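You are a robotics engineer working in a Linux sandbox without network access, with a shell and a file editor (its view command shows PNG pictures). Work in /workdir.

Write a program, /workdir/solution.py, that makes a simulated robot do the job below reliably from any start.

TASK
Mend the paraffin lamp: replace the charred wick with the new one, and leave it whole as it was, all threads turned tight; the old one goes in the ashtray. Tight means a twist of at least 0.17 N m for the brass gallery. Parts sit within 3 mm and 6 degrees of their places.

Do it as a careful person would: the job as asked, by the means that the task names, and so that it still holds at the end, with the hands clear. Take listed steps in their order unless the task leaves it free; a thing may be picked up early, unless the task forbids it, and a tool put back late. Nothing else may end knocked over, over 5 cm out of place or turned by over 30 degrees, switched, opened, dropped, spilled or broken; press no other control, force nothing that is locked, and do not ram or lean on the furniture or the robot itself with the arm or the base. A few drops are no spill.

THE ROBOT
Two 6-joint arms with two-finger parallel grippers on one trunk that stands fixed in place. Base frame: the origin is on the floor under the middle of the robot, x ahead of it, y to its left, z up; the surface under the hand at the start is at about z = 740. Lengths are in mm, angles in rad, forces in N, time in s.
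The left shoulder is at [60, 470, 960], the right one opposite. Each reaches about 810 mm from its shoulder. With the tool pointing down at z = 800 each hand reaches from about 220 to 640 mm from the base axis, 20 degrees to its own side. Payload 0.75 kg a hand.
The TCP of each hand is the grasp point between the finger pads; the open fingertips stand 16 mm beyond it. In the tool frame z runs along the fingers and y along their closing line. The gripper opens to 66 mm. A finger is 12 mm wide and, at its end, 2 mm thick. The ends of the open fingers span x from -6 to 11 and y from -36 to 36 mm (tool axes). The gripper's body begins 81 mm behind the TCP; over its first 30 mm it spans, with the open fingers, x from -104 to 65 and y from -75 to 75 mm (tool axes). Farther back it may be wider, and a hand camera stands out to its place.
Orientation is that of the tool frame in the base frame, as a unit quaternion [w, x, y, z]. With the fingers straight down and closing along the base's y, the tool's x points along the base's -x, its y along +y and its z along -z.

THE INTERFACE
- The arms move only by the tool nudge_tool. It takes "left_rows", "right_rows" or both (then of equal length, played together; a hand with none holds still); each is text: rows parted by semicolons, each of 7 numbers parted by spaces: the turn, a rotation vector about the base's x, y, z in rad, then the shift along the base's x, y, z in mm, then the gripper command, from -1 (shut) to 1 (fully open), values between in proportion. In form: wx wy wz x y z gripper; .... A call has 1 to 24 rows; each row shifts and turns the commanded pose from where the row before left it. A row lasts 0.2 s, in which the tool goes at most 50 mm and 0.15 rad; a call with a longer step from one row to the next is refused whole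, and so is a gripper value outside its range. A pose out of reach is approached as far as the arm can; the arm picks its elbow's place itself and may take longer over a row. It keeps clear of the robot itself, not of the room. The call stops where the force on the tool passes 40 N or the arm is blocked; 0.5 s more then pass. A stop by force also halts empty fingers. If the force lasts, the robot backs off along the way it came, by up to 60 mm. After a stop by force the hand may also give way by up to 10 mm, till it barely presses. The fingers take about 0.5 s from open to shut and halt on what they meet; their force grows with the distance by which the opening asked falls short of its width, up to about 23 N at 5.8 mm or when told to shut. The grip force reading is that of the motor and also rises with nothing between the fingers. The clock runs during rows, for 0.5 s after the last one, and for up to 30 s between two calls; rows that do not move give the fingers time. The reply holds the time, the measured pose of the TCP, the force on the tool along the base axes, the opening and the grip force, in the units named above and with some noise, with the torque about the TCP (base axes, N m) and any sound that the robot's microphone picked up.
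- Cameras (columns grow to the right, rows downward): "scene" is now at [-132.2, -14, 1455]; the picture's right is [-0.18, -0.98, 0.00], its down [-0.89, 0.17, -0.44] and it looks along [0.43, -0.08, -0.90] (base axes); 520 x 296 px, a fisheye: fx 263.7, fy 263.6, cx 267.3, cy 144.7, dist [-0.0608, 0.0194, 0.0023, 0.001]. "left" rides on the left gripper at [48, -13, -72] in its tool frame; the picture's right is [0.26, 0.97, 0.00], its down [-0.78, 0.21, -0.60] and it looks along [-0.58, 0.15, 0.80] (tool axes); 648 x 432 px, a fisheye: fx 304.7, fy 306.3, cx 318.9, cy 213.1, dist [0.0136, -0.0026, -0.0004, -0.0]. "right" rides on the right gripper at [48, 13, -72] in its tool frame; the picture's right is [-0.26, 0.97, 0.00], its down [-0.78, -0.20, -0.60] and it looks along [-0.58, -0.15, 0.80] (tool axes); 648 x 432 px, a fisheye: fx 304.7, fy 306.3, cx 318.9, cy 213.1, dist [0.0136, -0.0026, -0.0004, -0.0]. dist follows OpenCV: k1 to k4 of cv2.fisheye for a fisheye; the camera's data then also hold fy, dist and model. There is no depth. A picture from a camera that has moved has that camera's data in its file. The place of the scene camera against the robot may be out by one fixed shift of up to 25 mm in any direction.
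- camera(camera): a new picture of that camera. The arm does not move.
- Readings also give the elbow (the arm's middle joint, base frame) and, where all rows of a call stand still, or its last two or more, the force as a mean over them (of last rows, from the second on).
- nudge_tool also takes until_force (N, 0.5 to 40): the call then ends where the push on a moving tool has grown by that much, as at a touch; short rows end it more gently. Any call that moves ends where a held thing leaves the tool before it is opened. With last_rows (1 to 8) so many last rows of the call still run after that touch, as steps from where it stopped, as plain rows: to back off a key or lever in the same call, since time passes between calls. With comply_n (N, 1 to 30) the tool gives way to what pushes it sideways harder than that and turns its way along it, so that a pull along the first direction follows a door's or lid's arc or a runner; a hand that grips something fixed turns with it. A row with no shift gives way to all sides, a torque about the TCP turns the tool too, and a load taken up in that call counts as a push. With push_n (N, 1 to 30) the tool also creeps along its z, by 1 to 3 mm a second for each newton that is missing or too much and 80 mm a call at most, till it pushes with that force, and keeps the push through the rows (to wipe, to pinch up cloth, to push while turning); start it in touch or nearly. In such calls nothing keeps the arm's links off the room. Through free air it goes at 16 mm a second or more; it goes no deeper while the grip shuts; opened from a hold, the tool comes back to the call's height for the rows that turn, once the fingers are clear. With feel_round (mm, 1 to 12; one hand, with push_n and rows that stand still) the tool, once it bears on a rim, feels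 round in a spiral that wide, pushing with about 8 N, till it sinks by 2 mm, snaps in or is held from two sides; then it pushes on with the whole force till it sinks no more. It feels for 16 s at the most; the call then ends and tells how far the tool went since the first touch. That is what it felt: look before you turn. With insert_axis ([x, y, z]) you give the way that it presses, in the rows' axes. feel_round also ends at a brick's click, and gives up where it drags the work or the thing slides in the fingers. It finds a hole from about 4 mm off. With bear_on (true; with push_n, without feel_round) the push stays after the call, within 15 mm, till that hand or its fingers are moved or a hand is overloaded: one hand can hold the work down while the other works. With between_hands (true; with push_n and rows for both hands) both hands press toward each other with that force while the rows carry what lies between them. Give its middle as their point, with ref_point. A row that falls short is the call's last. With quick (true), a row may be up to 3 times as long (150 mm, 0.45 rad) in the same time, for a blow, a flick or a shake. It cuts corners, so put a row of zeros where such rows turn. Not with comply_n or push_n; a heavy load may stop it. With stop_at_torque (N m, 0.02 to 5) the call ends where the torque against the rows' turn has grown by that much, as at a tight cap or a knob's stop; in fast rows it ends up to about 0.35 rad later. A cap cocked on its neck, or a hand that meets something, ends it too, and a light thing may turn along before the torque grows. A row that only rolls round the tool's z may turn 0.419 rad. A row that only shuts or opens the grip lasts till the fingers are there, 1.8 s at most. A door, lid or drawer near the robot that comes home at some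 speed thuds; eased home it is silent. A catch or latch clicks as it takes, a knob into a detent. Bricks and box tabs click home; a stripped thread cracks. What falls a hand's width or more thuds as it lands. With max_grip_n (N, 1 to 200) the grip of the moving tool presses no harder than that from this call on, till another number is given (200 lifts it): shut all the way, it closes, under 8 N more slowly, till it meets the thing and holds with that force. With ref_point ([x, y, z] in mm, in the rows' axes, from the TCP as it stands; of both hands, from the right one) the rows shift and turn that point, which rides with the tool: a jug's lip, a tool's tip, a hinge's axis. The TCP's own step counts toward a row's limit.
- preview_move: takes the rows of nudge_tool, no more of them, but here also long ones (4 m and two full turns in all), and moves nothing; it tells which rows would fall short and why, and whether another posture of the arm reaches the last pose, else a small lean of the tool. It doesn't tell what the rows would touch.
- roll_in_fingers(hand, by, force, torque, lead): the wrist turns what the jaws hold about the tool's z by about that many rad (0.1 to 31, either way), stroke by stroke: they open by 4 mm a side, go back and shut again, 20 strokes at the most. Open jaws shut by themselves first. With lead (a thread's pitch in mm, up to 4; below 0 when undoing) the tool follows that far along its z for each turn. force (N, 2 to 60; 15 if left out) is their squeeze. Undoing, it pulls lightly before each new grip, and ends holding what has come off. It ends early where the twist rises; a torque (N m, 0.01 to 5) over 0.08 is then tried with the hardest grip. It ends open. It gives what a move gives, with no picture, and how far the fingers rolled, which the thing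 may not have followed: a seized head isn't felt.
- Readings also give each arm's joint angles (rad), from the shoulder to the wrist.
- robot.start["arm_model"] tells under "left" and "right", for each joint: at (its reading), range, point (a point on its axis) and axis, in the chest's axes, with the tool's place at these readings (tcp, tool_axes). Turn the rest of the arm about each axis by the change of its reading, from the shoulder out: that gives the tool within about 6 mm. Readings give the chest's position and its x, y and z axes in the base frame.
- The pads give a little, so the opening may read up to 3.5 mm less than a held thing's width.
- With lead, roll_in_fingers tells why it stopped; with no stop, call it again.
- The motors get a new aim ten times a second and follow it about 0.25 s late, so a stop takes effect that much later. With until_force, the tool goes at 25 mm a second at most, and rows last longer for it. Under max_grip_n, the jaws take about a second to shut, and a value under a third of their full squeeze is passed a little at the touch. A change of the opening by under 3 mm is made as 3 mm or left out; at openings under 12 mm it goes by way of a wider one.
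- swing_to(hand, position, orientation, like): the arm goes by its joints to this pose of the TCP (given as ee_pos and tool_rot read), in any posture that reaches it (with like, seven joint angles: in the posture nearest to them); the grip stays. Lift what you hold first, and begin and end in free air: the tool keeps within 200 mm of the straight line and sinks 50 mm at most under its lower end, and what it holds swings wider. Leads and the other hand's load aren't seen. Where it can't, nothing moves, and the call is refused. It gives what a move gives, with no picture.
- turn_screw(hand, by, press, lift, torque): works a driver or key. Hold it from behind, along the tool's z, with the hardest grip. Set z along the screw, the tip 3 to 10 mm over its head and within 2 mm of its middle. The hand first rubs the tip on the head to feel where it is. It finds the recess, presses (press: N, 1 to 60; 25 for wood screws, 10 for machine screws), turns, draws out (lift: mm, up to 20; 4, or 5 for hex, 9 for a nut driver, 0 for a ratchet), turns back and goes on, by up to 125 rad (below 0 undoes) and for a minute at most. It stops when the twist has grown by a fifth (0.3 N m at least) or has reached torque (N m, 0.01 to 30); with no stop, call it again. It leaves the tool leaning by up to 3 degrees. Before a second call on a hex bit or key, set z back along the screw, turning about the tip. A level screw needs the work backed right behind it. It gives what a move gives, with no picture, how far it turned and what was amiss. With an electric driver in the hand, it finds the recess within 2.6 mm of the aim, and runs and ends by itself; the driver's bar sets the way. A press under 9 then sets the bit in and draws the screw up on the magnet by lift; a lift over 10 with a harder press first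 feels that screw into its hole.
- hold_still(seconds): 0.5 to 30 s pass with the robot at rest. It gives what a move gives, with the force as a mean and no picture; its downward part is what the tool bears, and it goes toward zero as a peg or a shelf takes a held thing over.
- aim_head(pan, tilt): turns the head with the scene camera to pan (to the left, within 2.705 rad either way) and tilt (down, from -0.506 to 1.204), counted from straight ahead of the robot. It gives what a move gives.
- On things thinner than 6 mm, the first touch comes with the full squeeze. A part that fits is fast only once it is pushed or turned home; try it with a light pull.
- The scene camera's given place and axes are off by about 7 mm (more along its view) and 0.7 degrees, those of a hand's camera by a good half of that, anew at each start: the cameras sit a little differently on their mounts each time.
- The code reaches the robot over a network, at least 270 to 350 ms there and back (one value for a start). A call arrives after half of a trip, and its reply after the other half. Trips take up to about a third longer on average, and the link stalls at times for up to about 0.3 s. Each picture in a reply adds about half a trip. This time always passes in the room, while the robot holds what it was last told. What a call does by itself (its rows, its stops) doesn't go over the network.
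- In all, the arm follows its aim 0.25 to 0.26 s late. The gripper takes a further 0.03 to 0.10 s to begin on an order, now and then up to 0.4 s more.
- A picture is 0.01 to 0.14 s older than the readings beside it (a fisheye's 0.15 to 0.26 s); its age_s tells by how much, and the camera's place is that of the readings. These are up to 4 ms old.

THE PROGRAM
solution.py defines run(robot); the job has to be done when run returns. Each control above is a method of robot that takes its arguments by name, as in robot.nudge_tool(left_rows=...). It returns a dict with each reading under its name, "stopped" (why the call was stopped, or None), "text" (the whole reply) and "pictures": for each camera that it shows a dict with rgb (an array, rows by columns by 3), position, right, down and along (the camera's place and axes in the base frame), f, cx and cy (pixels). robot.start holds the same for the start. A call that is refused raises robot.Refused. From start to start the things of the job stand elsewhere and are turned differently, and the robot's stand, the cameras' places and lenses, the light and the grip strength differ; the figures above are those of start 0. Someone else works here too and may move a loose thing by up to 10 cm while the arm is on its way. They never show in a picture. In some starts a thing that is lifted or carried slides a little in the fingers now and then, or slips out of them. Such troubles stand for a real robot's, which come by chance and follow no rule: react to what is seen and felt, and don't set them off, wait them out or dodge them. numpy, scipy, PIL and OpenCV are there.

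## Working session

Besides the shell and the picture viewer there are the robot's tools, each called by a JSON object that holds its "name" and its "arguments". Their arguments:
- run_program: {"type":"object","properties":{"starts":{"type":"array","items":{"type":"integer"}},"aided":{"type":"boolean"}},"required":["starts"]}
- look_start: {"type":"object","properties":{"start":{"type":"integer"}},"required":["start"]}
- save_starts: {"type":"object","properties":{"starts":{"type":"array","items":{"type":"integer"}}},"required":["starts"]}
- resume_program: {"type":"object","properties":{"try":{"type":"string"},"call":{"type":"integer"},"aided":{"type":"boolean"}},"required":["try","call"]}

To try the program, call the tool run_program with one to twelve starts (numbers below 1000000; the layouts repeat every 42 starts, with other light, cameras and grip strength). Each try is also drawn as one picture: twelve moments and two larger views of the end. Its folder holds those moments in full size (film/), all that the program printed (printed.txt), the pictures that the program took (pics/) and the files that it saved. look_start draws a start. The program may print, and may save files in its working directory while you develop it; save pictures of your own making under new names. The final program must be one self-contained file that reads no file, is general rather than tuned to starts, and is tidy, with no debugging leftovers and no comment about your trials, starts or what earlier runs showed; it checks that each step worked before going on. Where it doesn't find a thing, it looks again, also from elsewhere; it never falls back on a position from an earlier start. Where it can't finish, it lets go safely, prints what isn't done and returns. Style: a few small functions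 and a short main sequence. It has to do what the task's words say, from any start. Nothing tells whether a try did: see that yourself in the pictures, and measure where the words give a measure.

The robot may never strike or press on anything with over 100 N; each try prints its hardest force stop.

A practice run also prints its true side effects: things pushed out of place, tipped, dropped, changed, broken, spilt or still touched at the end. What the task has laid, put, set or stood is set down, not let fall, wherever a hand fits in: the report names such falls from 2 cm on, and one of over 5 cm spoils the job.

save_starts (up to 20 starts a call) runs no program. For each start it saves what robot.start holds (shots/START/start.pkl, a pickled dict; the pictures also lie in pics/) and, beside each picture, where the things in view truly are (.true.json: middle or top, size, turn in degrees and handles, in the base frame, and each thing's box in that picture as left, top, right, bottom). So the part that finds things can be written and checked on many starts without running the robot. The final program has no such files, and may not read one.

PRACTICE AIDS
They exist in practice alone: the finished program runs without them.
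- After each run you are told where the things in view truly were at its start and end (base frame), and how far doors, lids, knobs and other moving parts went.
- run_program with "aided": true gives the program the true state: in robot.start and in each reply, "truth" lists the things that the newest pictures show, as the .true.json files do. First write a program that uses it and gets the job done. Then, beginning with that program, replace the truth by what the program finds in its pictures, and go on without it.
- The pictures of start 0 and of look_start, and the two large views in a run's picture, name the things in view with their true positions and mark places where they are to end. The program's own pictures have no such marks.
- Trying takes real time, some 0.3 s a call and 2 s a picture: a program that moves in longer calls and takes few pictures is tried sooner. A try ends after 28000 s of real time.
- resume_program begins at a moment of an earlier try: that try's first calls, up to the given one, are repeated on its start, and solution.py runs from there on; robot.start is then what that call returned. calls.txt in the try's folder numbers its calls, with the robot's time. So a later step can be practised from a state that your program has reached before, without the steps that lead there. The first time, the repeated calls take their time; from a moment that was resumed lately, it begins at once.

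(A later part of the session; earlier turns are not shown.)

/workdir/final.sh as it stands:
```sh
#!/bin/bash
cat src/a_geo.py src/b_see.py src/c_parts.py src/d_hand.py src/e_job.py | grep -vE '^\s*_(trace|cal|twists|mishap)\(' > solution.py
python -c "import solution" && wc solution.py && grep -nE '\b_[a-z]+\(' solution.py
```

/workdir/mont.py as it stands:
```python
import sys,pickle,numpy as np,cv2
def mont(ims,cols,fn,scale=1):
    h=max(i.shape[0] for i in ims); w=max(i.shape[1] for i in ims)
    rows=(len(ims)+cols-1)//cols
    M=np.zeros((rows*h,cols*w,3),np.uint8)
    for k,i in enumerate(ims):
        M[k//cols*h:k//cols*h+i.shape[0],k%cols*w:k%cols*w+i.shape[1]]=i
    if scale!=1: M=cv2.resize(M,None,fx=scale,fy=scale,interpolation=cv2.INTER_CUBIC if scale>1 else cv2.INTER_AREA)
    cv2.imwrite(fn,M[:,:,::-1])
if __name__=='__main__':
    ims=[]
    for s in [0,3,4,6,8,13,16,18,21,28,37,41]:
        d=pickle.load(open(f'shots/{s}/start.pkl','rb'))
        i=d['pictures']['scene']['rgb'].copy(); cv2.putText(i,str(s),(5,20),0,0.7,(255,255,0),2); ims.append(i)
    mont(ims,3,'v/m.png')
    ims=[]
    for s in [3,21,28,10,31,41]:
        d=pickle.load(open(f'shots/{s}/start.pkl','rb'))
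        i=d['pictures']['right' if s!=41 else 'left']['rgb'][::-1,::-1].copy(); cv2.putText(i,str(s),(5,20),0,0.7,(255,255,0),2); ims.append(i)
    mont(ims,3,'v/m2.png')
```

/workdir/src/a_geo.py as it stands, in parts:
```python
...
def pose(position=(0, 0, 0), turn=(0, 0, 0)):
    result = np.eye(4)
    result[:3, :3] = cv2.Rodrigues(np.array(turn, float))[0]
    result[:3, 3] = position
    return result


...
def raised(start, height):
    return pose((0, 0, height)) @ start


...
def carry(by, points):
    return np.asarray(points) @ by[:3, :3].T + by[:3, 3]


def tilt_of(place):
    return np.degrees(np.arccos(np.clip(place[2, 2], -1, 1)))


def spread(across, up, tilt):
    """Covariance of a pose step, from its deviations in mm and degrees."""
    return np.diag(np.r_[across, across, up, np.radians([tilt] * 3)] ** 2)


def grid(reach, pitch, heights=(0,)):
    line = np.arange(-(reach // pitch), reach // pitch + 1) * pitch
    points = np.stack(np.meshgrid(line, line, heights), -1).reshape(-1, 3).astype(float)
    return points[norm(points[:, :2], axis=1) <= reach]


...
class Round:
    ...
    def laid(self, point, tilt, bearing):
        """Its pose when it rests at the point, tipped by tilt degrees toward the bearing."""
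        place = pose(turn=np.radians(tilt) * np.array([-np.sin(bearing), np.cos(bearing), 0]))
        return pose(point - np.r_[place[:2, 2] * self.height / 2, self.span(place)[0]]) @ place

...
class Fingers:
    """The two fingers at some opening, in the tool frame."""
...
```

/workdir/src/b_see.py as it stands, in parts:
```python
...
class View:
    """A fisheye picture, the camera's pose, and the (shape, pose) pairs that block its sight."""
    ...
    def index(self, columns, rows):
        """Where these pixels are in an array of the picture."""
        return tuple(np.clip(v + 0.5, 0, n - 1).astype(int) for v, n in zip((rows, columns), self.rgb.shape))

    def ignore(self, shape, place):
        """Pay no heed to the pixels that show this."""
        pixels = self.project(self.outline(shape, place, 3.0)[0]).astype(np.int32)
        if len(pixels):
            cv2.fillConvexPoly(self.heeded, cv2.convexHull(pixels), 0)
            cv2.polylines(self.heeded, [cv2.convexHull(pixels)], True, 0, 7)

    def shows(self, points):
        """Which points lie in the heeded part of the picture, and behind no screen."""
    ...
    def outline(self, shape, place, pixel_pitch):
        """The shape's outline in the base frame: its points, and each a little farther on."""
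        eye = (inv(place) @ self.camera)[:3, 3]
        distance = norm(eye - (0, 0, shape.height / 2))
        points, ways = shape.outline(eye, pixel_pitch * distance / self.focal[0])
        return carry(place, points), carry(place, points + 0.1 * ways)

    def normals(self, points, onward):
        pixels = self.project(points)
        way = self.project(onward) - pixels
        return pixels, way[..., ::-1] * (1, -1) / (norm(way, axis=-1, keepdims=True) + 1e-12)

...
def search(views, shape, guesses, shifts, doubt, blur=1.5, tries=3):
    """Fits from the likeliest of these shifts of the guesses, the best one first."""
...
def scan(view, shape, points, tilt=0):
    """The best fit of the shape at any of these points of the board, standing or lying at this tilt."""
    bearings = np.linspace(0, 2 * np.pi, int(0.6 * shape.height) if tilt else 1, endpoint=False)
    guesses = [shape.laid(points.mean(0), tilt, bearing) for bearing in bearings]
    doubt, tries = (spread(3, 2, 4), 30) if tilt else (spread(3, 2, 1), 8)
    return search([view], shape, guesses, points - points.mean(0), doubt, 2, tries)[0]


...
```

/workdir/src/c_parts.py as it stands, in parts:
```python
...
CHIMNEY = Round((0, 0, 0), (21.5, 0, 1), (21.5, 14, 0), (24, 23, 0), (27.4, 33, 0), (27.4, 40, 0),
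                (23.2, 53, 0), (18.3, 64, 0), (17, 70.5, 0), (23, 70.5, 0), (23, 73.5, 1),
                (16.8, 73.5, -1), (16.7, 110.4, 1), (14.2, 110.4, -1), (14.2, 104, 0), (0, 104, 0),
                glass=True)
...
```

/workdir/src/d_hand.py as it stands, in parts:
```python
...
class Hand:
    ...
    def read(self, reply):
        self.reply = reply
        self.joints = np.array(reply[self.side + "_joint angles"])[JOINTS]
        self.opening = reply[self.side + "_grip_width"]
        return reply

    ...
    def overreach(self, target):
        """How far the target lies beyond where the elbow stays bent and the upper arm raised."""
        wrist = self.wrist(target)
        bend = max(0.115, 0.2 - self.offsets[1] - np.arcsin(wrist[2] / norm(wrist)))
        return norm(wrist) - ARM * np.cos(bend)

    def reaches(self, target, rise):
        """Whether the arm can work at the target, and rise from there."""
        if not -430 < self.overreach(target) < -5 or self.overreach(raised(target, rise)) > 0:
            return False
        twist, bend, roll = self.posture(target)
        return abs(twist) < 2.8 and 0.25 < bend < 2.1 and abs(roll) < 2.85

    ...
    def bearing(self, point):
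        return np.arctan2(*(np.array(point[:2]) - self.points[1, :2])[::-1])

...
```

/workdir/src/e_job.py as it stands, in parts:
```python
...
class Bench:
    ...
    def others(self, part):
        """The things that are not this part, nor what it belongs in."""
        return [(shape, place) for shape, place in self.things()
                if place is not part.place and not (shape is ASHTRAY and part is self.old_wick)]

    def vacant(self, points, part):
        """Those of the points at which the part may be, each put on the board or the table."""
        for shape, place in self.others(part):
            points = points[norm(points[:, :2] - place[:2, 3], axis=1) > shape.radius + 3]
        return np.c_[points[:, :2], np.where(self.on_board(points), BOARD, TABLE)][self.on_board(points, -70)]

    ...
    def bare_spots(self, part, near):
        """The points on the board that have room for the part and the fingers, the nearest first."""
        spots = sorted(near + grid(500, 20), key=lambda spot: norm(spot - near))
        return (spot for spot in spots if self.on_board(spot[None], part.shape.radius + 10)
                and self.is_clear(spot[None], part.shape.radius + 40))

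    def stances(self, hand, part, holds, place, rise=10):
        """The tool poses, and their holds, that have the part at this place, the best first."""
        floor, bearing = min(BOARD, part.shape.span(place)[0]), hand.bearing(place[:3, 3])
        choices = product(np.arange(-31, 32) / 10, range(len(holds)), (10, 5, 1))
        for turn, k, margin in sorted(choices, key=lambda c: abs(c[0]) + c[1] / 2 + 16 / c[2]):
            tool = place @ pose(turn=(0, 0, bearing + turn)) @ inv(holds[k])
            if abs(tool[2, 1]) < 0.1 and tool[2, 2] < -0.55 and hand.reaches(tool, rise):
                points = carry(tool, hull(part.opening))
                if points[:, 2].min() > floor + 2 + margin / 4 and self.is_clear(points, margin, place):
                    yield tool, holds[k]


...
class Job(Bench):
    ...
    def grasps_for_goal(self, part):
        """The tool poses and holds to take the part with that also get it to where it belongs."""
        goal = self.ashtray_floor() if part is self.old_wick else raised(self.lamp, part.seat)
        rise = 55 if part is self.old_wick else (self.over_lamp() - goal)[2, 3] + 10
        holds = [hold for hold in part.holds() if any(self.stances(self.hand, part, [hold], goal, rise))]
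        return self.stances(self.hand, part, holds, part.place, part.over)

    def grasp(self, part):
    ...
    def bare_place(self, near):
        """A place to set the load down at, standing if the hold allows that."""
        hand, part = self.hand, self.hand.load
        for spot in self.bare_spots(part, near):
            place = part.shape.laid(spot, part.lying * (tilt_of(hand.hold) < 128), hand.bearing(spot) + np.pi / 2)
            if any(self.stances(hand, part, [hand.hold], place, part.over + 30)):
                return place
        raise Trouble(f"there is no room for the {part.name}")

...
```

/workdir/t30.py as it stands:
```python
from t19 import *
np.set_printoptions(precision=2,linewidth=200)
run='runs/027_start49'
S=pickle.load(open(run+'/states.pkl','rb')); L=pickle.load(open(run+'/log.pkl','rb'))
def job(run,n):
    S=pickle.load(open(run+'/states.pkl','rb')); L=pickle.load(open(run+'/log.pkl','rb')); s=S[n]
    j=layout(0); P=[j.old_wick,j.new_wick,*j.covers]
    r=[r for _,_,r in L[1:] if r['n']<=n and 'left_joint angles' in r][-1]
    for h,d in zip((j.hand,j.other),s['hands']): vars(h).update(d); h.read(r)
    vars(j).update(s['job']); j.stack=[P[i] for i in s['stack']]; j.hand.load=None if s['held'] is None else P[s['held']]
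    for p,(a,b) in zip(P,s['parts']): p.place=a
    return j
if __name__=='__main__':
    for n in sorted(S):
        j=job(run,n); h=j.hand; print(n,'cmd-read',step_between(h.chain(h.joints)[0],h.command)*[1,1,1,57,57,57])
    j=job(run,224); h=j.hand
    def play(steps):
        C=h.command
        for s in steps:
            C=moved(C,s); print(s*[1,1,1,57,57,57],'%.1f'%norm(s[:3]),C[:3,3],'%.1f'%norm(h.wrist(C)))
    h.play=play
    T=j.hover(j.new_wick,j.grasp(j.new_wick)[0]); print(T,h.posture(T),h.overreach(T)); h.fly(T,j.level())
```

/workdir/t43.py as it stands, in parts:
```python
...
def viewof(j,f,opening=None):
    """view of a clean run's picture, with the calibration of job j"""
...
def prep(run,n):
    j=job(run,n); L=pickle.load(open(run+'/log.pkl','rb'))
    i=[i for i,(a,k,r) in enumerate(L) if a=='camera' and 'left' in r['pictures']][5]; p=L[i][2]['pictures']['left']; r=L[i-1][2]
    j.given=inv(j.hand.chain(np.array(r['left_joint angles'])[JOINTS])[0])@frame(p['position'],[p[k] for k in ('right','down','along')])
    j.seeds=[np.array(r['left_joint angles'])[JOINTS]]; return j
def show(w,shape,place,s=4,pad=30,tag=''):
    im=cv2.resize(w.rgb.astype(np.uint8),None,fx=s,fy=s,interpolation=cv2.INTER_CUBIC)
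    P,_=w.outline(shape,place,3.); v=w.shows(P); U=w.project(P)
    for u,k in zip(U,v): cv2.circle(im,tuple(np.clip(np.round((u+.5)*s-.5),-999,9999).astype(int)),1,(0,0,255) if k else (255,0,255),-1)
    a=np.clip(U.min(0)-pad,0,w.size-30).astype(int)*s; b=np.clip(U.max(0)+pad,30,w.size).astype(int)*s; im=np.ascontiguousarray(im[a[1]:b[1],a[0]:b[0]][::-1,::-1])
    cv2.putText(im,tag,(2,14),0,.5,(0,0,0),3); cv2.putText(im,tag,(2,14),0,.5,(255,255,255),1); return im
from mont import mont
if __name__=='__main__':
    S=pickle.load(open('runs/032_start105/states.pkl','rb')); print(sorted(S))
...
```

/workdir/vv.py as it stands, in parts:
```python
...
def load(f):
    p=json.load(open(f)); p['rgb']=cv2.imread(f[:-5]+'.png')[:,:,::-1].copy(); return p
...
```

```bash
cd /workdir; cat > t46.py <<'P'
from t43 import *
S=pickle.load(open('runs/032_start108/states.pkl','rb')); n=[k for k in sorted(S) if S[k]['step']==3][-1]
j=prep('runs/032_start108',n); p=j.covers[2]; ims=[]; h=j.hand; h.load=None; p.place=None; print(n,[q.name for q in j.stack],j.lamp[:3,3])
for n in (80,83,85,88,90,93,96,99,101,106,109,111,114,116,119,122):
    w=viewof(j,'runs/031_start108/pics/%03d_left.json'%n,66)
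    p.place=pose(); 
    for s,pl in j.others(p): w.ignore(s,pl)
    pts=j.vacant(j.site+(-30,110,0)+grid(50,2.2),p); t=time.time()
    f=scan(w,CHIMNEY,pts,97.5); print(n,carry(f.place,(0,0,55)),f.place[:3,2]*57.3,'%.2f'%f.support,f.count,f.sure,'%.1f'%(time.time()-t))
    if len(ims)<8: ims.append(show(w,CHIMNEY,f.place,3,25,'%d %.2f'%(n,f.support)))
mont(ims,4,'v/a.png',.9)
P
python t46.py
```

```text
54 ['charred wick', 'cone', 'gallery'] [418.6 128.8 750. ]
80 [424.5 208.  774.2] [ 32.8 -46.3  -7.6] 0.38 59 False 2.3
83 [399.9 248.5 771.5] [ -4.4  56.2 -10.1] 0.44 136 True 2.4
85 [396.7 250.5 775.2] [-9.2 56.2 -6.1] 0.48 150 True 2.0
88 [400.4 248.4 771. ] [ -3.6  56.2 -10.4] 0.44 132 True 2.3
90 [394.  249.7 776.7] [-10.5  56.1  -5.2] 0.41 129 False 2.6
93 [423.9 253.  774.2] [13.4 55.2 -7.5] 0.00 40 False 2.1
96 [397.3 251.  774.1] [-8.4 56.2 -7.1] 0.46 137 True 2.3
99 [418.9 208.8 774.1] [55.8 10.4 -7.6] 0.20 40 False 2.1
101 [349.4 268.7 774.4] [ -8.  -56.3  -7.4] 0.17 111 False 2.3
106 [400.7 250.5 774.1] [-8.4 56.1 -8.1] 0.45 149 True 2.5
109 [410.6 217.6 773.9] [-56.7   0.2  -8. ] 0.11 40 False 2.2
111 [422.7 206.5 773.1] [ 29.1 -48.6  -8.4] 0.42 62 False 2.4
114 [401.1 249.6 772.8] [-7.5 56.2 -8.4] 0.38 191 False 2.4
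116 [396.7 250.6 775.2] [-9.1 56.3 -6. ] 0.49 147 True 2.1
119 [401.4 249.  768.8] [ -5.   55.8 -11.9] 0.59 133 True 2.6
122 [395.9 250.7 775.1] [-9.5 56.2 -5.8] 0.60 89 True 2.6
```

View /workdir/v/a.png

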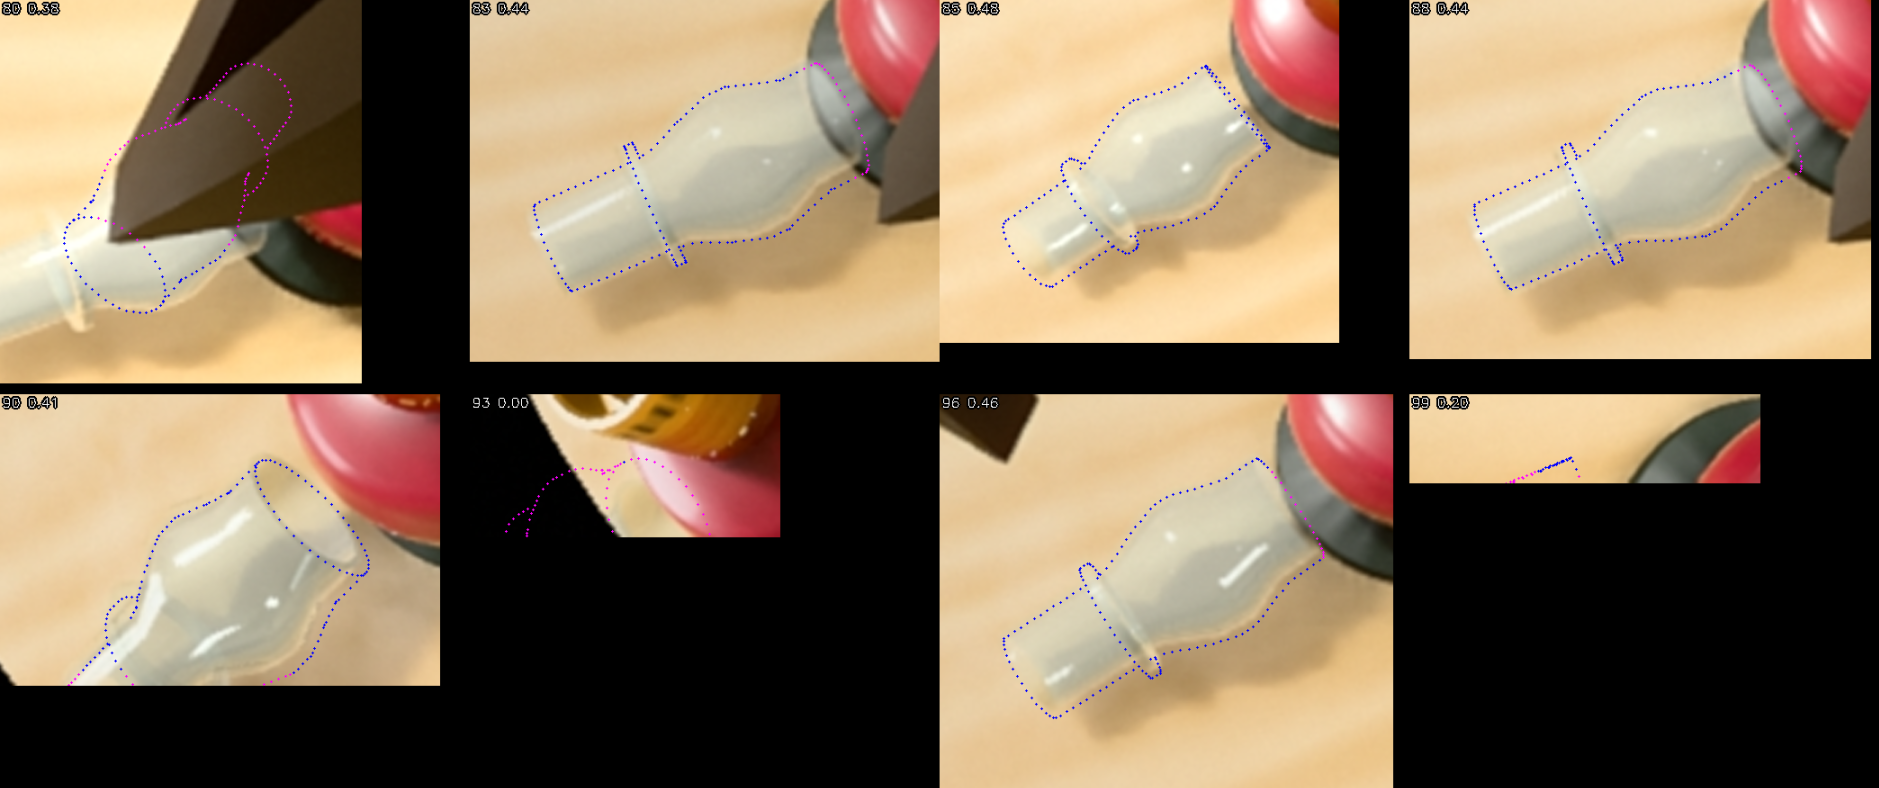

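```bash
cd /workdir; python - <<'P'
from mont import mont
import cv2,json,numpy as np
R='runs/031_start108/pics/'
ims=[]
for n in (457,460,463,465,467,483,500,505,507,509,512,514):
    im=np.ascontiguousarray(cv2.imread(R+'%03d_left.png'%n)[::-1,::-1]); cv2.putText(im,str(n),(4,26),0,.9,(255,255,255),2); ims.append(im[:,:,::-1])
    j=json.load(open(R+'%03d_left.json'%n)); print(n,j['position'],j['along'],j['down'])
mont(ims,4,'v/a.png',.7)
P
```

```text
457 [378.3, 375.6, 850.4] [0.1934, -0.9587, -0.2084] [0.2648, -0.1535, 0.952]
460 [311.1, 252.6, 1003.9] [0.5754, -0.2069, -0.7913] [0.7079, -0.3585, 0.6086]
463 [490.2, 308.0, 1034.9] [0.6194, 0.0008, -0.7851] [0.7836, -0.0634, 0.6181]
465 [299.2, 330.3, 1011.9] [0.6252, -0.1187, -0.7714] [0.7486, -0.1881, 0.6357]
467 [329.2, 279.2, 928.1] [0.5873, -0.1715, -0.791] [0.7428, -0.2741, 0.6109]
483 [479.8, 587.9, 821.3] [0.1057, -0.963, -0.2477] [0.2616, -0.2135, 0.9413]
500 [479.6, 589.0, 848.7] [0.1096, -0.9636, -0.2439] [0.2667, -0.208, 0.941]
505 [377.8, 408.9, 1007.5] [0.592, 0.1082, -0.7986] [0.8003, 0.0375, 0.5984]
507 [417.7, 449.3, 937.0] [0.6025, 0.1772, -0.7782] [0.7612, 0.1656, 0.627]
509 [383.9, 483.5, 1003.3] [0.5757, 0.2334, -0.7836] [0.7475, 0.2382, 0.6201]
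512 [414.9, 446.8, 938.7] [0.5984, 0.1693, -0.7832] [0.7662, 0.165, 0.6211]
514 [385.3, 336.3, 1000.8] [0.6188, -0.0336, -0.7848] [0.7787, -0.1053, 0.6185]
```

View /workdir/v/a.png

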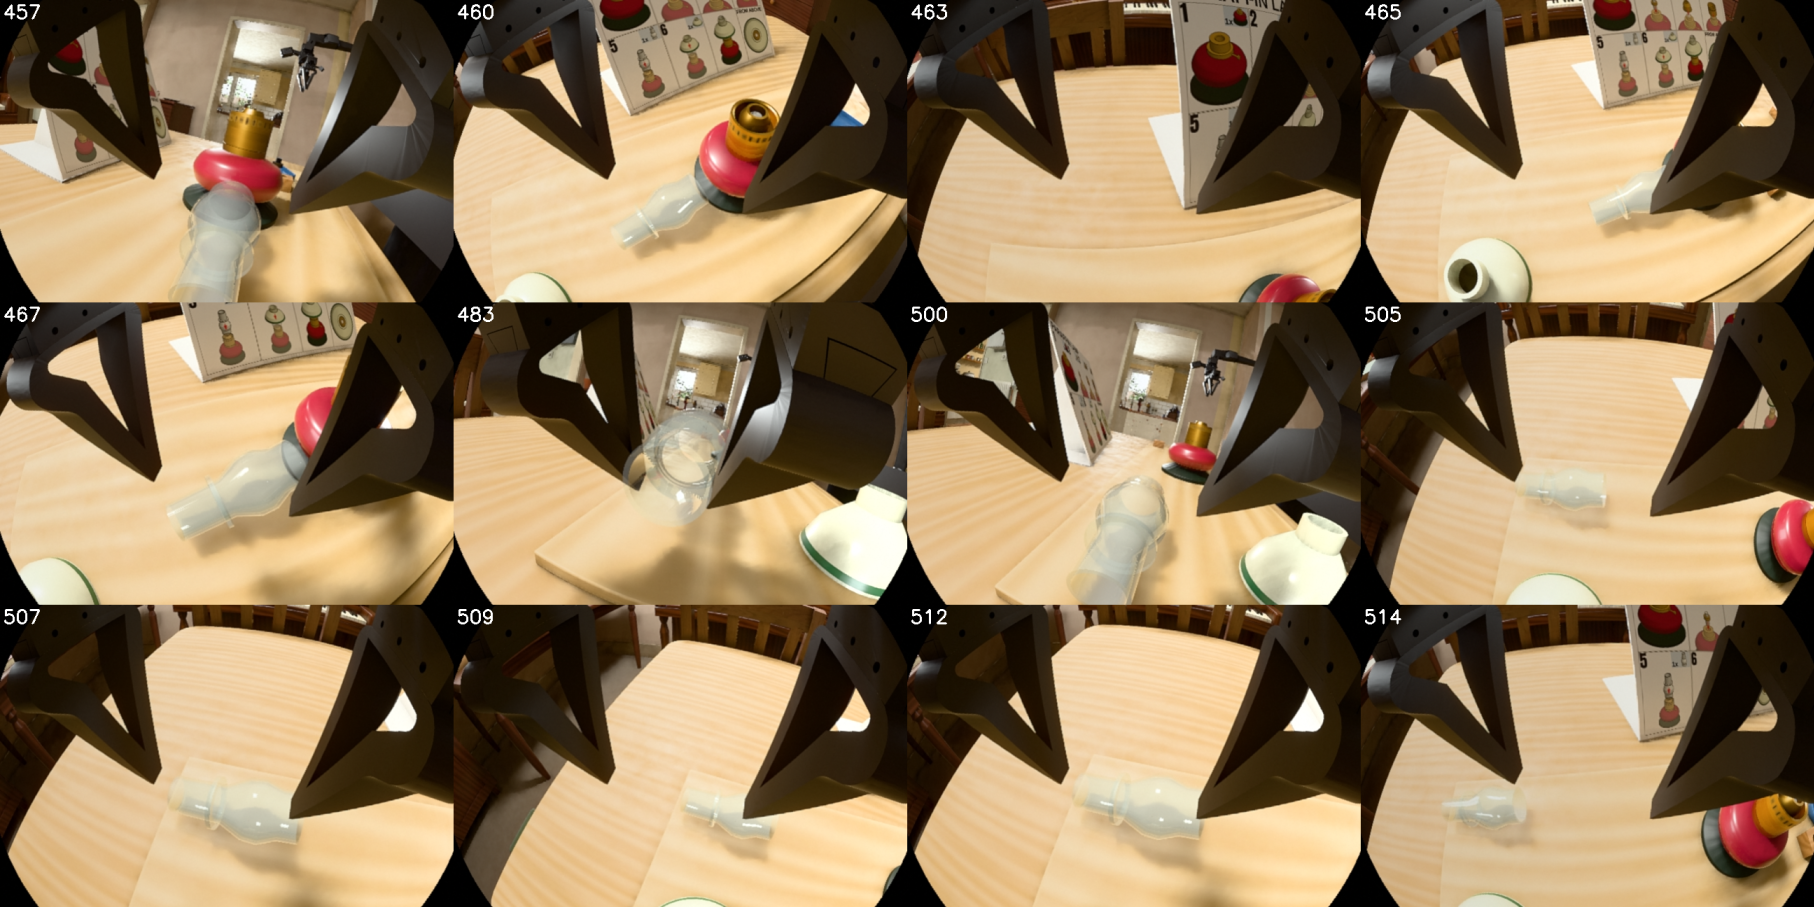

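```bash
cd /workdir; cat > t47.py <<'P'
from t43 import *
from vv import fits
import glob
# collects (view, candidates, truth) for the lying chimney
S=pickle.load(open('runs/032_start108/states.pkl','rb')); j=prep('runs/032_start108',54); p=j.covers[2]; j.hand.load=None; p.place=pose()
D=[]
def add(w,others,truth,name):
    for s,pl in others: w.ignore(s,pl)
    pts=j.vacant(np.r_[truth[:2],749]+grid(120,2.2),p) if name.startswith('108') else np.r_[truth[:2],749]+grid(120,2.2)
    B=np.linspace(0,2*np.pi,66,endpoint=False); G=[CHIMNEY.laid(pts.mean(0),97.5,b) for b in B]
    F=search([w],CHIMNEY,G,pts-pts.mean(0),spread(3,2,4),2,30); w.maps={}
    D.append((name,w.f,w.camera,[(s.gap[1]*2,T) for s,T in w.screens[:1]],w.heeded,truth,[(f.place,f.support,f.count) for f in F])); print(name,'%.2f'%F[0].support,F[0].count,carry(F[0].place,(0,0,55))-truth[:3],'%.0f'%np.degrees(np.arccos(F[0].place[:3,2]@truth[3:]/norm(truth[3:]))),flush=True)
for f in sorted(glob.glob('runs/031_start108/pics/*_left.json')):
    n=int(f.split('/')[-1][:3])
    if 80<=n<=122 or 415<=n<=467: truth=np.array([398,250,774,-8.4,56.1,-7.5])
    elif n>=500: truth=np.array([490,462,774,-8,56.1,-7.5])
    else: continue
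    if n in (88,96,106,116,421,426,430,435,437,444,449,453): continue
    add(viewof(j,f,66),j.others(p),truth,'108_%d'%n)
pickle.dump(D,open('glass.pkl','wb'))
P
python t47.py
```

```text
108_80 0.37 201 [3.1 0.2 0.7] 0
108_83 0.58 132 [ 2.8 -1.  -5.1] 6
108_85 0.48 148 [-3.   0.3  3.1] 5
108_90 0.41 129 [-4.  -0.3  2.7] 3
108_93 0.22 40 [115.1 -33.2   0.8] 4
108_99 0.48 101 [90.4  2.  -1.9] 81
108_101 0.24 70 [ -43.7 -103.8    1.7] 162
108_109 0.31 80 [88.5 76.7 -2.3] 81
108_111 0.38 88 [ 10.2 -32.6   2.1] 167
108_114 0.38 193 [0.8 0.  0. ] 3
108_119 0.52 130 [ 2.8 -1.2 -4.5] 7
108_122 0.60 89 [-2.2  0.6  1. ] 2
108_415 0.30 76 [88.6 78.4 -1.9] 81
108_417 0.43 171 [ 2.   0.1 -3.5] 4
108_419 0.53 194 [ 5.1 -2.8 -7.8] 7
108_424 0.37 109 [6.1 2.4 1.6] 1
108_428 0.34 212 [-0.4  0.7 -0.9] 1
108_433 0.42 160 [-0.9  0.7  0.4] 1
108_442 0.42 160 [-1.2  0.6  1. ] 1
108_446 0.40 169 [ 1.2  0.2 -3.1] 4
108_451 0.40 199 [-2.   0.6  1.3] 1
108_457 0.41 249 [2.7 1.4 1.2] 1
108_460 0.43 161 [-0.8  0.8  0.8] 1
108_463 0.29 76 [88.1 75.8 -2. ] 80
108_465 0.43 173 [ 1.9 -0.1 -3.7] 4
108_467 0.52 206 [ 5.  -2.6 -7.2] 6
108_500 0.32 150 [ -0.1 -60.1  -1. ] 160
108_505 0.32 185 [3.6 2.6 1.3] 8
108_507 0.33 222 [-0.2  2.9  0.4] 9
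108_509 0.41 147 [ 3.1  2.9 -0.6] 6
108_512 0.33 219 [3.3 2.7 0.9] 9
108_514 0.28 175 [4.4 2.  1.1] 10
108_516 0.33 209 [ 4.2  4.3 -0.6] 9
108_518 0.21 42 [ 73.6 -65.6  -9. ] 27
108_520 0.16 47 [  61.3 -101.    -9.5] 149
108_522 0.00 40 [ -15.6 -118.8    0.2] 97
108_525 0.33 139 [1.9 4.3 0.4] 1
108_527 0.00 40 [ -15.6 -118.8    0.2] 97
108_529 0.44 132 [2.6 3.  1. ] 1
108_531 0.33 224 [3.4 2.6 1.4] 8
```

```bash
cd /workdir; cat > t48.py <<'P'
from t43 import *
D=pickle.load(open('glass.pkl','rb'))
def region(w,place,shape=CHIMNEY):
    P,O=w.outline(shape,place,3.0); s=w.shows(P)
    if not s.any(): return 0,0,0,0
    U,N=w.normals(P[s],O[s]); px=(w.focal[0]/norm(P[s]-w.camera[:3,3],axis=1))[:,None]
    rgb=cv2.GaussianBlur(w.rgb,(0,0),1.2)+8; Y=1-2*rgb[...,2]/(rgb[...,0]+rgb[...,1])
    out=[]
    for a,b in ((6,3),(9,4)):
        yi=Y[w.index(*(U+a*px*N).T)]; yo=Y[w.index(*(U-b*px*N).T)]
        out.append(((yi<.8*yo)&(yo>.12)).mean())
    yo=np.median(Y[w.index(*(U-4*px*N).T)])
    out.append((Y[w.index(*(U+8*px*N).T)]<.8*yo).mean())
    return (*out,s.mean())
if __name__=='__main__':
  for name,f,cam,scr,heed,truth,F in D:
    w=View(load(f),cam,[(Fingers(g),T) for g,T in scr]); w.heeded=heed
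    T=[];X=[]
    for place,sup,n in F:
        d=norm((carry(place,(0,0,55))-truth[:3])[:2]); a=np.degrees(np.arccos(np.clip(place[:3,2]@truth[3:]/norm(truth[3:]),-1,1)))
        (T if d<10 and a<14 else X).append((sup,*region(w,place),d,a))
    fm=lambda r:'sup %.2f reg %.2f %.2f %.2f vis %.2f (%3.0f %3.0f)'%r
    X=[x for x in X if x[4]>.5 and x[0]>.2]
    print(name.ljust(8),fm(T[0]) if T else ' '*46,'|',fm(max(X,key=lambda x:x[1])) if X else '')
P
python t48.py
```

```text
108_80   sup 0.37 reg 0.52 0.57 0.61 vis 0.81 (  3   0) | sup 0.25 reg 0.60 0.57 0.59 vis 0.68 (  5 165)
108_83   sup 0.58 reg 0.73 0.74 0.82 vis 0.84 (  3   6) | sup 0.29 reg 0.73 0.73 0.81 vis 0.67 ( 36 164)
108_85   sup 0.48 reg 0.72 0.80 0.79 vis 1.00 (  3   5) | sup 0.35 reg 0.76 0.82 0.87 vis 0.75 ( 32 164)
108_90   sup 0.41 reg 0.57 0.77 0.64 vis 0.65 (  4   3) | sup 0.27 reg 0.55 0.54 0.42 vis 0.68 ( 16 149)
108_93                                                  | 
108_99                                                  | sup 0.25 reg 0.25 0.01 0.11 vis 0.59 (109  81)
108_101                                                 | sup 0.22 reg 0.11 0.14 0.06 vis 0.51 (106 164)
108_109                                                 | sup 0.23 reg 0.19 0.00 0.07 vis 0.59 (115  81)
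108_111  sup 0.38 reg 0.54 0.56 0.62 vis 0.82 (  3   1) | sup 0.30 reg 0.66 0.66 0.88 vis 0.50 ( 36 165)
108_114  sup 0.38 reg 0.52 0.52 0.72 vis 0.88 (  1   3) | sup 0.28 reg 0.74 0.74 0.81 vis 0.68 ( 36 163)
108_119  sup 0.52 reg 0.75 0.75 0.82 vis 0.84 (  3   7) | sup 0.28 reg 0.74 0.74 0.82 vis 0.66 ( 35 163)
108_122  sup 0.60 reg 0.69 0.76 0.75 vis 0.38 (  2   2) | sup 0.25 reg 0.36 0.39 0.55 vis 0.58 (  5 163)
108_415                                                 | sup 0.24 reg 0.20 0.00 0.08 vis 0.59 (116  81)
108_417  sup 0.43 reg 0.58 0.56 0.74 vis 0.78 (  2   4) | sup 0.26 reg 0.38 0.50 0.65 vis 0.52 ( 37 148)
108_419  sup 0.53 reg 0.79 0.75 0.84 vis 0.79 (  6   7) | sup 0.30 reg 0.74 0.75 0.85 vis 0.62 ( 36 160)
108_424  sup 0.37 reg 0.36 0.54 0.43 vis 0.60 (  7   1) | sup 0.30 reg 0.41 0.36 0.33 vis 0.57 ( 30 163)
108_428  sup 0.34 reg 0.39 0.62 0.64 vis 1.00 (  1   1) | sup 0.25 reg 0.56 0.59 0.61 vis 0.80 ( 30 159)
108_433  sup 0.42 reg 0.76 0.88 0.84 vis 0.89 (  1   1) | sup 0.34 reg 0.66 0.75 0.80 vis 0.70 ( 35 162)
108_442  sup 0.42 reg 0.74 0.74 0.82 vis 0.87 (  1   1) | sup 0.25 reg 0.74 0.77 0.79 vis 0.72 ( 32 162)
108_446  sup 0.40 reg 0.56 0.57 0.73 vis 0.78 (  1   4) | sup 0.29 reg 0.43 0.47 0.64 vis 0.51 ( 35 149)
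108_451  sup 0.40 reg 0.70 0.83 0.78 vis 0.95 (  2   1) | sup 0.28 reg 0.63 0.71 0.71 vis 0.76 ( 36 163)
108_457  sup 0.41 reg 0.58 0.60 0.75 vis 0.52 (  3   1) | sup 0.20 reg 0.46 0.42 0.50 vis 0.57 ( 29 153)
108_460  sup 0.43 reg 0.75 0.76 0.80 vis 0.88 (  1   1) | sup 0.27 reg 0.69 0.74 0.84 vis 0.74 ( 30 162)
108_463                                                 | sup 0.23 reg 0.19 0.00 0.05 vis 0.59 (116  81)
108_465  sup 0.43 reg 0.56 0.56 0.74 vis 0.78 (  2   4) | sup 0.33 reg 0.56 0.57 0.67 vis 0.52 ( 36 163)
108_467  sup 0.52 reg 0.79 0.76 0.84 vis 0.80 (  6   6) | sup 0.28 reg 0.69 0.72 0.82 vis 0.65 ( 36 161)
108_500  sup 0.28 reg 0.55 0.63 0.60 vis 0.91 (  2  10) | sup 0.22 reg 0.61 0.62 0.61 vis 1.00 ( 29 165)
108_505  sup 0.32 reg 0.51 0.70 0.76 vis 0.94 (  4   8) | sup 0.28 reg 0.50 0.66 0.76 vis 0.93 (  6  15)
108_507  sup 0.33 reg 0.64 0.70 0.79 vis 0.90 (  3   9) | sup 0.26 reg 0.61 0.66 0.82 vis 0.90 (  6  15)
108_509  sup 0.41 reg 0.63 0.73 0.83 vis 0.83 (  4   6) | sup 0.39 reg 0.68 0.80 0.70 vis 0.74 ( 11 157)
108_512  sup 0.33 reg 0.58 0.74 0.82 vis 0.89 (  4   9) | sup 0.26 reg 0.60 0.68 0.81 vis 0.91 (  6  15)
108_514  sup 0.28 reg 0.45 0.67 0.61 vis 0.94 (  5  10) | sup 0.20 reg 0.45 0.58 0.55 vis 0.92 ( 21   6)
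108_516  sup 0.33 reg 0.51 0.69 0.86 vis 0.87 (  6   9) | sup 0.31 reg 0.65 0.67 0.79 vis 0.88 (  6  16)
108_518                                                 | 
108_520                                                 | 
108_522                                                 | 
108_525  sup 0.33 reg 0.39 0.46 0.47 vis 1.00 (  5   1) | sup 0.25 reg 0.44 0.57 0.51 vis 1.00 (  4  16)
108_527                                                 | 
108_529  sup 0.44 reg 0.50 0.61 0.70 vis 0.82 (  4   1) | sup 0.24 reg 0.52 0.58 0.67 vis 0.77 ( 11  16)
108_531  sup 0.33 reg 0.55 0.73 0.83 vis 0.89 (  4   8) | sup 0.28 reg 0.61 0.68 0.84 vis 0.89 (  6  15)
```

```bash
cd /workdir; cat > ed.py <<'P'
def sub(f,a,b):
    f='src/'+f; s=open(f).read(); assert s.count(a)==1,(f,a,s.count(a)); open(f,'w').write(s.replace(a,b))
P
python - <<'P'
from ed import sub
sub('d_hand.py','''    def reaches(self, target, rise):
        """Whether the arm can work at the target, and rise from there."""
        if not -430 < self.overreach(target) < -5 or self.overreach(raised(target, rise)) > 0:
            return False
''','''    def reaches(self, target, rise, spare=0):
        """Whether the arm can work at the target, and rise from there, with this much to spare."""
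        if not -430 < self.overreach(target) < -5 - spare or self.overreach(raised(target, rise)) > -spare:
            return False
''')
sub('e_job.py','def stances(self, hand, part, holds, place, rise=10):','def stances(self, hand, part, holds, place, rise=10, spare=0):')
sub('e_job.py','hand.reaches(tool, rise):','hand.reaches(tool, rise, spare):')
sub('e_job.py','''        holds = [hold for hold in part.holds() if any(self.stances(self.hand, part, [hold], goal, rise))]
        return self.stances(self.hand, part, holds, part.place, part.over)
''','''        for spare in (18, 0):
            holds = [hold for hold in part.holds() if any(self.stances(self.hand, part, [hold], goal, rise, spare))]
            yield from self.stances(self.hand, part, holds, part.place, part.over)
''')
sub('e_job.py','''        for spot in self.bare_spots(part, near):
            place = part.shape.laid(spot, part.lying * (tilt_of(hand.hold) < 128), hand.bearing(spot) + np.pi / 2)
''','''        for tilt, spot in product((0, part.lying), self.bare_spots(part, near)):
            place = part.shape.laid(spot, tilt, hand.bearing(spot) + np.pi / 2)
''')
P
sed -n 30,60p t19.py; time python t19.py 6
```

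```text
        sp=j.bare_place(MIDDLE); out.append(sp[:3,3]); swap(); p.place=sp; st(p,j.grasp,p); p.place=None; st(p,j.setting,j.ashtray_floor()); swap()
    p.place=j.ashtray_floor()
    for p in (j.new_wick,*j.covers):
        if not st(p,j.grasp,p): swap(); st(p,j.grasp,p); p.place=None; st(p,j.setting,j.over_lamp()); swap(); j.stack.append(p); j.set_lamp(j.lamp); continue
        p.place=None; st(p,j.setting,j.over_lamp()); j.stack.append(p); j.set_lamp(j.lamp)
        if p is j.gallery: p.place=raised(p.place,4); j.screwed=True; st(p,j.grasp,p)
    print(s,j.site[:2],w,j.ashtray[:2]-j.site[:2],' '.join(map(str,out)),'%.1fs'%(time.time()-t0))
0 [426. 130.] [-120.  -48.] [ -90. -260.] char 25/0.0 char 25/0.0 char 25/0.0 0.4s
1 [526. 230.] [-155. -168.] [ -90. -260.]  0.4s
2 [426. 130.] [-111.  -69.] [ -46. -244.] char 25/-0.0 char 25/0.0 char 25/0.0 0.4s
3 [376.  30.] [ -78. -101.] [  25. -182.] char 35/0.0 char 35/0.0 char 35/0.0 0.4s
4 [476.  80.] [96. 23.] [ -84. -237.] char 35/0.0 char 35/0.0 char 35/0.0 new  25/-0.7 new  25/0.0 gall 8/0.0 gall 8/0.0 chim 20/-0.0 chim 20/0.0 shad 25/-0.4 shad 25/0.0 0.5s
5 [426. 130.] [-151. -174.] [ -90. -260.] char 25/0.0 char 25/0.0 char 25/0.0 0.4s
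6 [476. 180.] [  21. -164.] [ -97. -236.]  0.4s
7 [476.  80.] [  27. -119.] [-128. -214.] char 25/0.0 char 25/0.0 char 25/0.0 new  25/0.1 new  25/0.0 gall 8/0.0 gall 8/0.0 chim 20/-0.0 chim 20/0.0 shad 25/-0.4 shad 25/0.0 0.5s
8 [426. 230.] [  16. -125.] [ -90. -260.]  0.4s
9 [426. 180.] [-129. -141.] [ -90. -260.]  0.4s
10 [476. 130.] [-132. -121.] [ -90. -260.] char 25/-0.0 char 25/0.0 char 25/0.0 0.4s
11 [426. 130.] [-102.   10.] [  14. -217.] char 25/0.0 char 25/0.0 char 25/0.0 0.4s
12 [426. 130.] [-137. -159.] [ -90. -260.] char 25/0.0 char 25/0.0 char 25/0.0 0.4s
13 [476.  80.] [ -12. -109.] [ -46. -242.] char 45/-0.3 char 45/0.0 char 45/0.0 gall 8/0.0 gall 8/0.0 chim 20/0.0 chim 20/0.0 shad 25/-0.4 shad 25/0.0 0.5s
14 [476. 180.] [-129. -100.] [ -94. -224.]  0.4s
15 [426. 130.] [-107. -123.] [ -90. -260.] char 25/0.0 char 25/0.0 char 25/0.0 0.4s
16 [476.  80.] [  33. -131.] [-120. -207.] char 25/0.0 char 25/0.0 char 25/0.0 new  35/0.5 new  35/0.0 gall 8/0.0 gall 8/0.0 chim 20/-0.0 chim 20/0.0 shad 25/-0.4 shad 25/0.0 0.5s
17 [426. 180.] [ -62. -102.] [ -90. -260.]  0.4s
18 [426. 230.] [-143. -140.] [ -90. -260.]  0.4s
19 [376. 130.] [ -22. -117.] [ -57. -241.] new  15/-0.8 0.4s
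20 [426. 130.] [-96.  12.] [ -90. -260.] char 25/0.0 char 25/0.0 char 25/0.0 0.4s
21 [426. 130.] [ -12. -154.] [ -90. -260.] char 25/0.0 char 25/0.0 char 25/0.0 new  15/0.3 0.4s
22 [526. 230.] [-98. -59.] [-137. -198.]  0.4s
23 [426. 180.] [-109.  -92.] [ -90. -260.]  0.4s
24 [426. 130.] [-132. -174.] [ -34. -246.] char 25/0.0 char 25/0.0 char 25/0.0 0.4s
25 [426. 130.] [ -63. -103.] [ -90. -260.] char 25/-0.0 char 25/-0.0 char 25/-0.0 0.4s
26 [426.  30.] [-96. -34.] [  20. -191.] char 45/-0.3 char 45/0.0 char 45/0.1 gall 8/0.0 gall 8/0.0 chim 20/0.0 chim 20/0.0 shad 25/-0.4 shad 25/-0.0 0.5s
27 [426. 230.] [-139. -178.] [ -90. -260.]  0.4s
28 [426.  30.] [ 96. -27.] [ -90. -260.] char 45/-0.3 char 45/0.0 char 45/0.0 new  45/-0.9 new  45/-0.2 gall 8/0.0 gall 8/0.0 chim 20/0.0 chim 20/0.0 shad 25/-0.4 shad 25/0.0 0.5s
29 [476.  80.] [  24. -131.] [-124. -226.] char 25/0.0 char 25/0.0 char 25/0.0 new  35/0.5 new  35/0.0 gall 8/-0.0 gall 8/0.0 chim 20/0.0 chim 20/0.0 shad 25/-0.4 shad 25/0.0 0.4s
30 [476. 180.] [  -3. -102.] [ -90. -260.] new  15/0.7 0.4s
31 [376.  30.] [-92. -53.] [ -40. -230.] char 45/-0.3 char 45/0.0 char 45/0.0 0.4s
32 [426.  80.] [ -25. -178.] [ -90. -260.] char 35/0.0 char 35/0.0 char 35/0.0 new  25/0.0 new  25/0.0 0.4s
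33 [476.  80.] [-150. -144.] [ -90. -260.] char 45/-0.3 char 45/0.0 char 45/-0.5 gall 8/0.0 gall 8/0.0 chim 20/-0.0 chim 20/0.0 shad 25/-0.4 shad 25/0.0 0.4s
34 [376.  80.] [   5. -132.] [ -40. -243.] char 35/0.0 char 35/0.0 char 35/0.0 0.4s
35 [476.  80.] [-141.  -88.] [  20. -184.] char 45/-0.3 char 45/0.0 char 45/0.0 gall 8/-0.0 gall 8/0.0 chim 20/0.0 chim 20/0.0 shad 25/-0.4 shad 25/0.0 0.4s
36 [476. 130.] [   2. -150.] [-112. -229.]  0.4s
37 [526. 130.] [  11. -109.] [ -55. -245.] char 45/-0.3 char 45/-0.0 char 45/-0.0 new  25/0.0 new  25/0.0 gall 8/-0.0 gall 8/0.0 chim 20/0.0 chim 20/0.0 shad 25/-0.3 shad 25/0.0 0.4s
38 [376. 180.] [  20. -105.] [ -45. -229.] new  15/0.2 0.4s
39 [476. 130.] [-106. -104.] [ -26. -227.] char 35/-0.0 char 35/0.0 char 35/0.0 0.4s
40 [476. 180.] [ -88. -115.] [-128. -203.]  0.4s
41 [426. 230.] [ -50. -105.] [ -90. -260.] new  15/-0.5 0.4s
real	0m18.617s
user	0m18.657s
sys	0m0.091s
```

```bash
cd /workdir; for r in runs/026_start70 runs/026_start71 runs/026_start79 runs/026_start46 runs/030_start22; do echo $r; awk '/step 7/,/step 8/' $r/trace.txt | grep -E "fit FONT|lower ->|  hold|^the " | cut -c1-150; done;  grep -E "fit WITH_GALLERY|  hold|^the |sight_load" runs/030_start22/trace.txt | tail -12 | cut -c1-160
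```

```text
runs/026_start70
   [162] lower -> 0.3 foot [411.5  30.8 848.3] z [ 25.5 -31.6 -40.4] j6 -0.023 w 41.8 F [-1.1, -0.7, -0.6] T [0.08, 0.07, 0.06]
      hold [19.3  1.  37.9] [-44.9  -0.9 -35.6] change [ 4.3  1.  -0.3] 6.7
   [188] lower -> 1.2 foot [ 325.7 -226.2  753.7] z [ 15.6 -43.2 -34.3] j6 -0.082 w 23.0 F [0.4, -0.3, 5.6] T [-0.12, -0.12, -0.02]
runs/026_start71
   [157] lower -> -1.1 foot [469.7  79.7 845.3] z [ 17.2 -17.3 -51.9] j6 0.000 w 41.7 F [0.5, -0.9, 1.5] T [0.08, 0.1, -0.03]
      hold [13.7  1.4 40.5] [-24.6  -1.4 -51.7] change [ 0.8  1.4 -1.5] 1.5
   [174] lower -> -1.4 foot [ 342.5 -133.8  750.3] z [ 10.6 -23.5 -51.2] j6 0.002 w 23.0 F [-4.1, 7.4, 1.9] T [-0.08, -0.05, 0.0]
runs/026_start79
   [183] lower -> -0.1 foot [521.9 137.6 846.7] z [ 27.  -19.4 -46.7] j6 -0.045 w 41.8 F [-1.2, 1.7, 0.8] T [0.04, -0.07, -0.07]
      hold [13.6  0.5 39.5] [-33.   -0.5 -46.9] change [5.  0.5 0.7] 0.6
   [200] lower -> 2.4 foot [ 465.  -106.1  755.3] z [ 18.9 -27.3 -46.7] j6 -0.063 w 23.0 F [-11.4, 13.7, 4.0] T [-0.06, -0.15, -0.06]
runs/026_start46
   [154] lower -> 0.1 foot [464.7  80.7 847.2] z [ 24.4 -23.  -46.5] j6 -0.040 w 41.5 F [-1.3, -1.1, -0.1] T [0.0, 0.03, 0.04]
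      hold [16.1  0.1 40.4] [-34.1   0.8 -46. ] change [ 3.5  0.1 -1.5] 1.7
   [172] lower -> -2.5 foot [ 379.8 -142.5  750.5] z [ 16.7 -30.5 -45.6] j6 -0.005 w 23.0 F [-4.7, 10.7, 2.6] T [-0.07, -0.11, -0.03]
runs/030_start22
   [220] lower -> 0.2 foot [418.4 172.2 774. ] z [ 11.5  -9.7 -55.3] j6 0.079 w 41.4 F [-2.5, 2.5, 0.3] T [0.09, 0.09, -0.04]
      hold [ 9.5 -0.1 40. ] [-14.9   0.4 -55.3] change [ 1.4 -0.1 -0.6] 0.4
   [226] fit FONT at [514.2 231.9 750.4] d=[0.2 0.2 0.7] tilt 0.2 sup 0.67/0.00 n 403 (0.4s)
   [240] lower -> -0.8 foot [515.6 231.5 820.8] z [ 13.6  -7.2 -55.2] j6 0.077 w 23.4 F [-2.8, 1.0, 1.1] T [-0.01, -0.21, 0.0]
   [439] fit WITH_GALLERY at [518.9 232.6 744.6] d=[ 1.3 -0.3  0.7] tilt 0.3 sup 0.34/0.29 n 204 (0.6s)
the lamp isn't to be seen where it stood
   [445] sight_load foot [516.9 231.4 877.1] z [  3.7  31.4 -47.8] j6 -1.075 w 32.7 F [7.3, -6.7, 0.9] T [-0.03, -0.03, -0.17]
      hold [-53.8  -0.7  86.1] [ 31.9   0.3 -47.6] change [-0.3 -0.3  0.1] 0.3
   [445] fit WITH_GALLERY at [519.5 230.9 739.7] d=[ 1.9 -2.  -4.2] tilt 0.5 sup 0.34/0.30 n 204 (0.2s)
   [445] fit WITH_GALLERY at [527.6 235.5 744.1] d=[10.   2.6  0.2] tilt 0.1 sup 0.34/0.30 n 210 (0.5s)
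the lamp isn't to be seen where it stood
   [449] sight_load foot [518.7 233.  874.3] z [  3.6  31.6 -47.7] j6 -1.073 w 32.7 F [1.5, -2.1, -3.2] T [-0.08, -0.11, -0.03]
      hold [-54.   -0.4  85.9] [ 32.    0.1 -47.5] change [0.3 0.4 0. ] 0.2
   [449] fit WITH_GALLERY at [520.3 231.1 740. ] d=[ 2.7 -1.8 -3.9] tilt 0.0 sup 0.33/0.29 n 206 (0.2s)
   [449] fit WITH_GALLERY at [529.6 238.  744.2] d=[11.9  5.1  0.3] tilt 0.2 sup 0.31/0.28 n 211 (0.5s)
the lamp isn't to be seen where it stood
```

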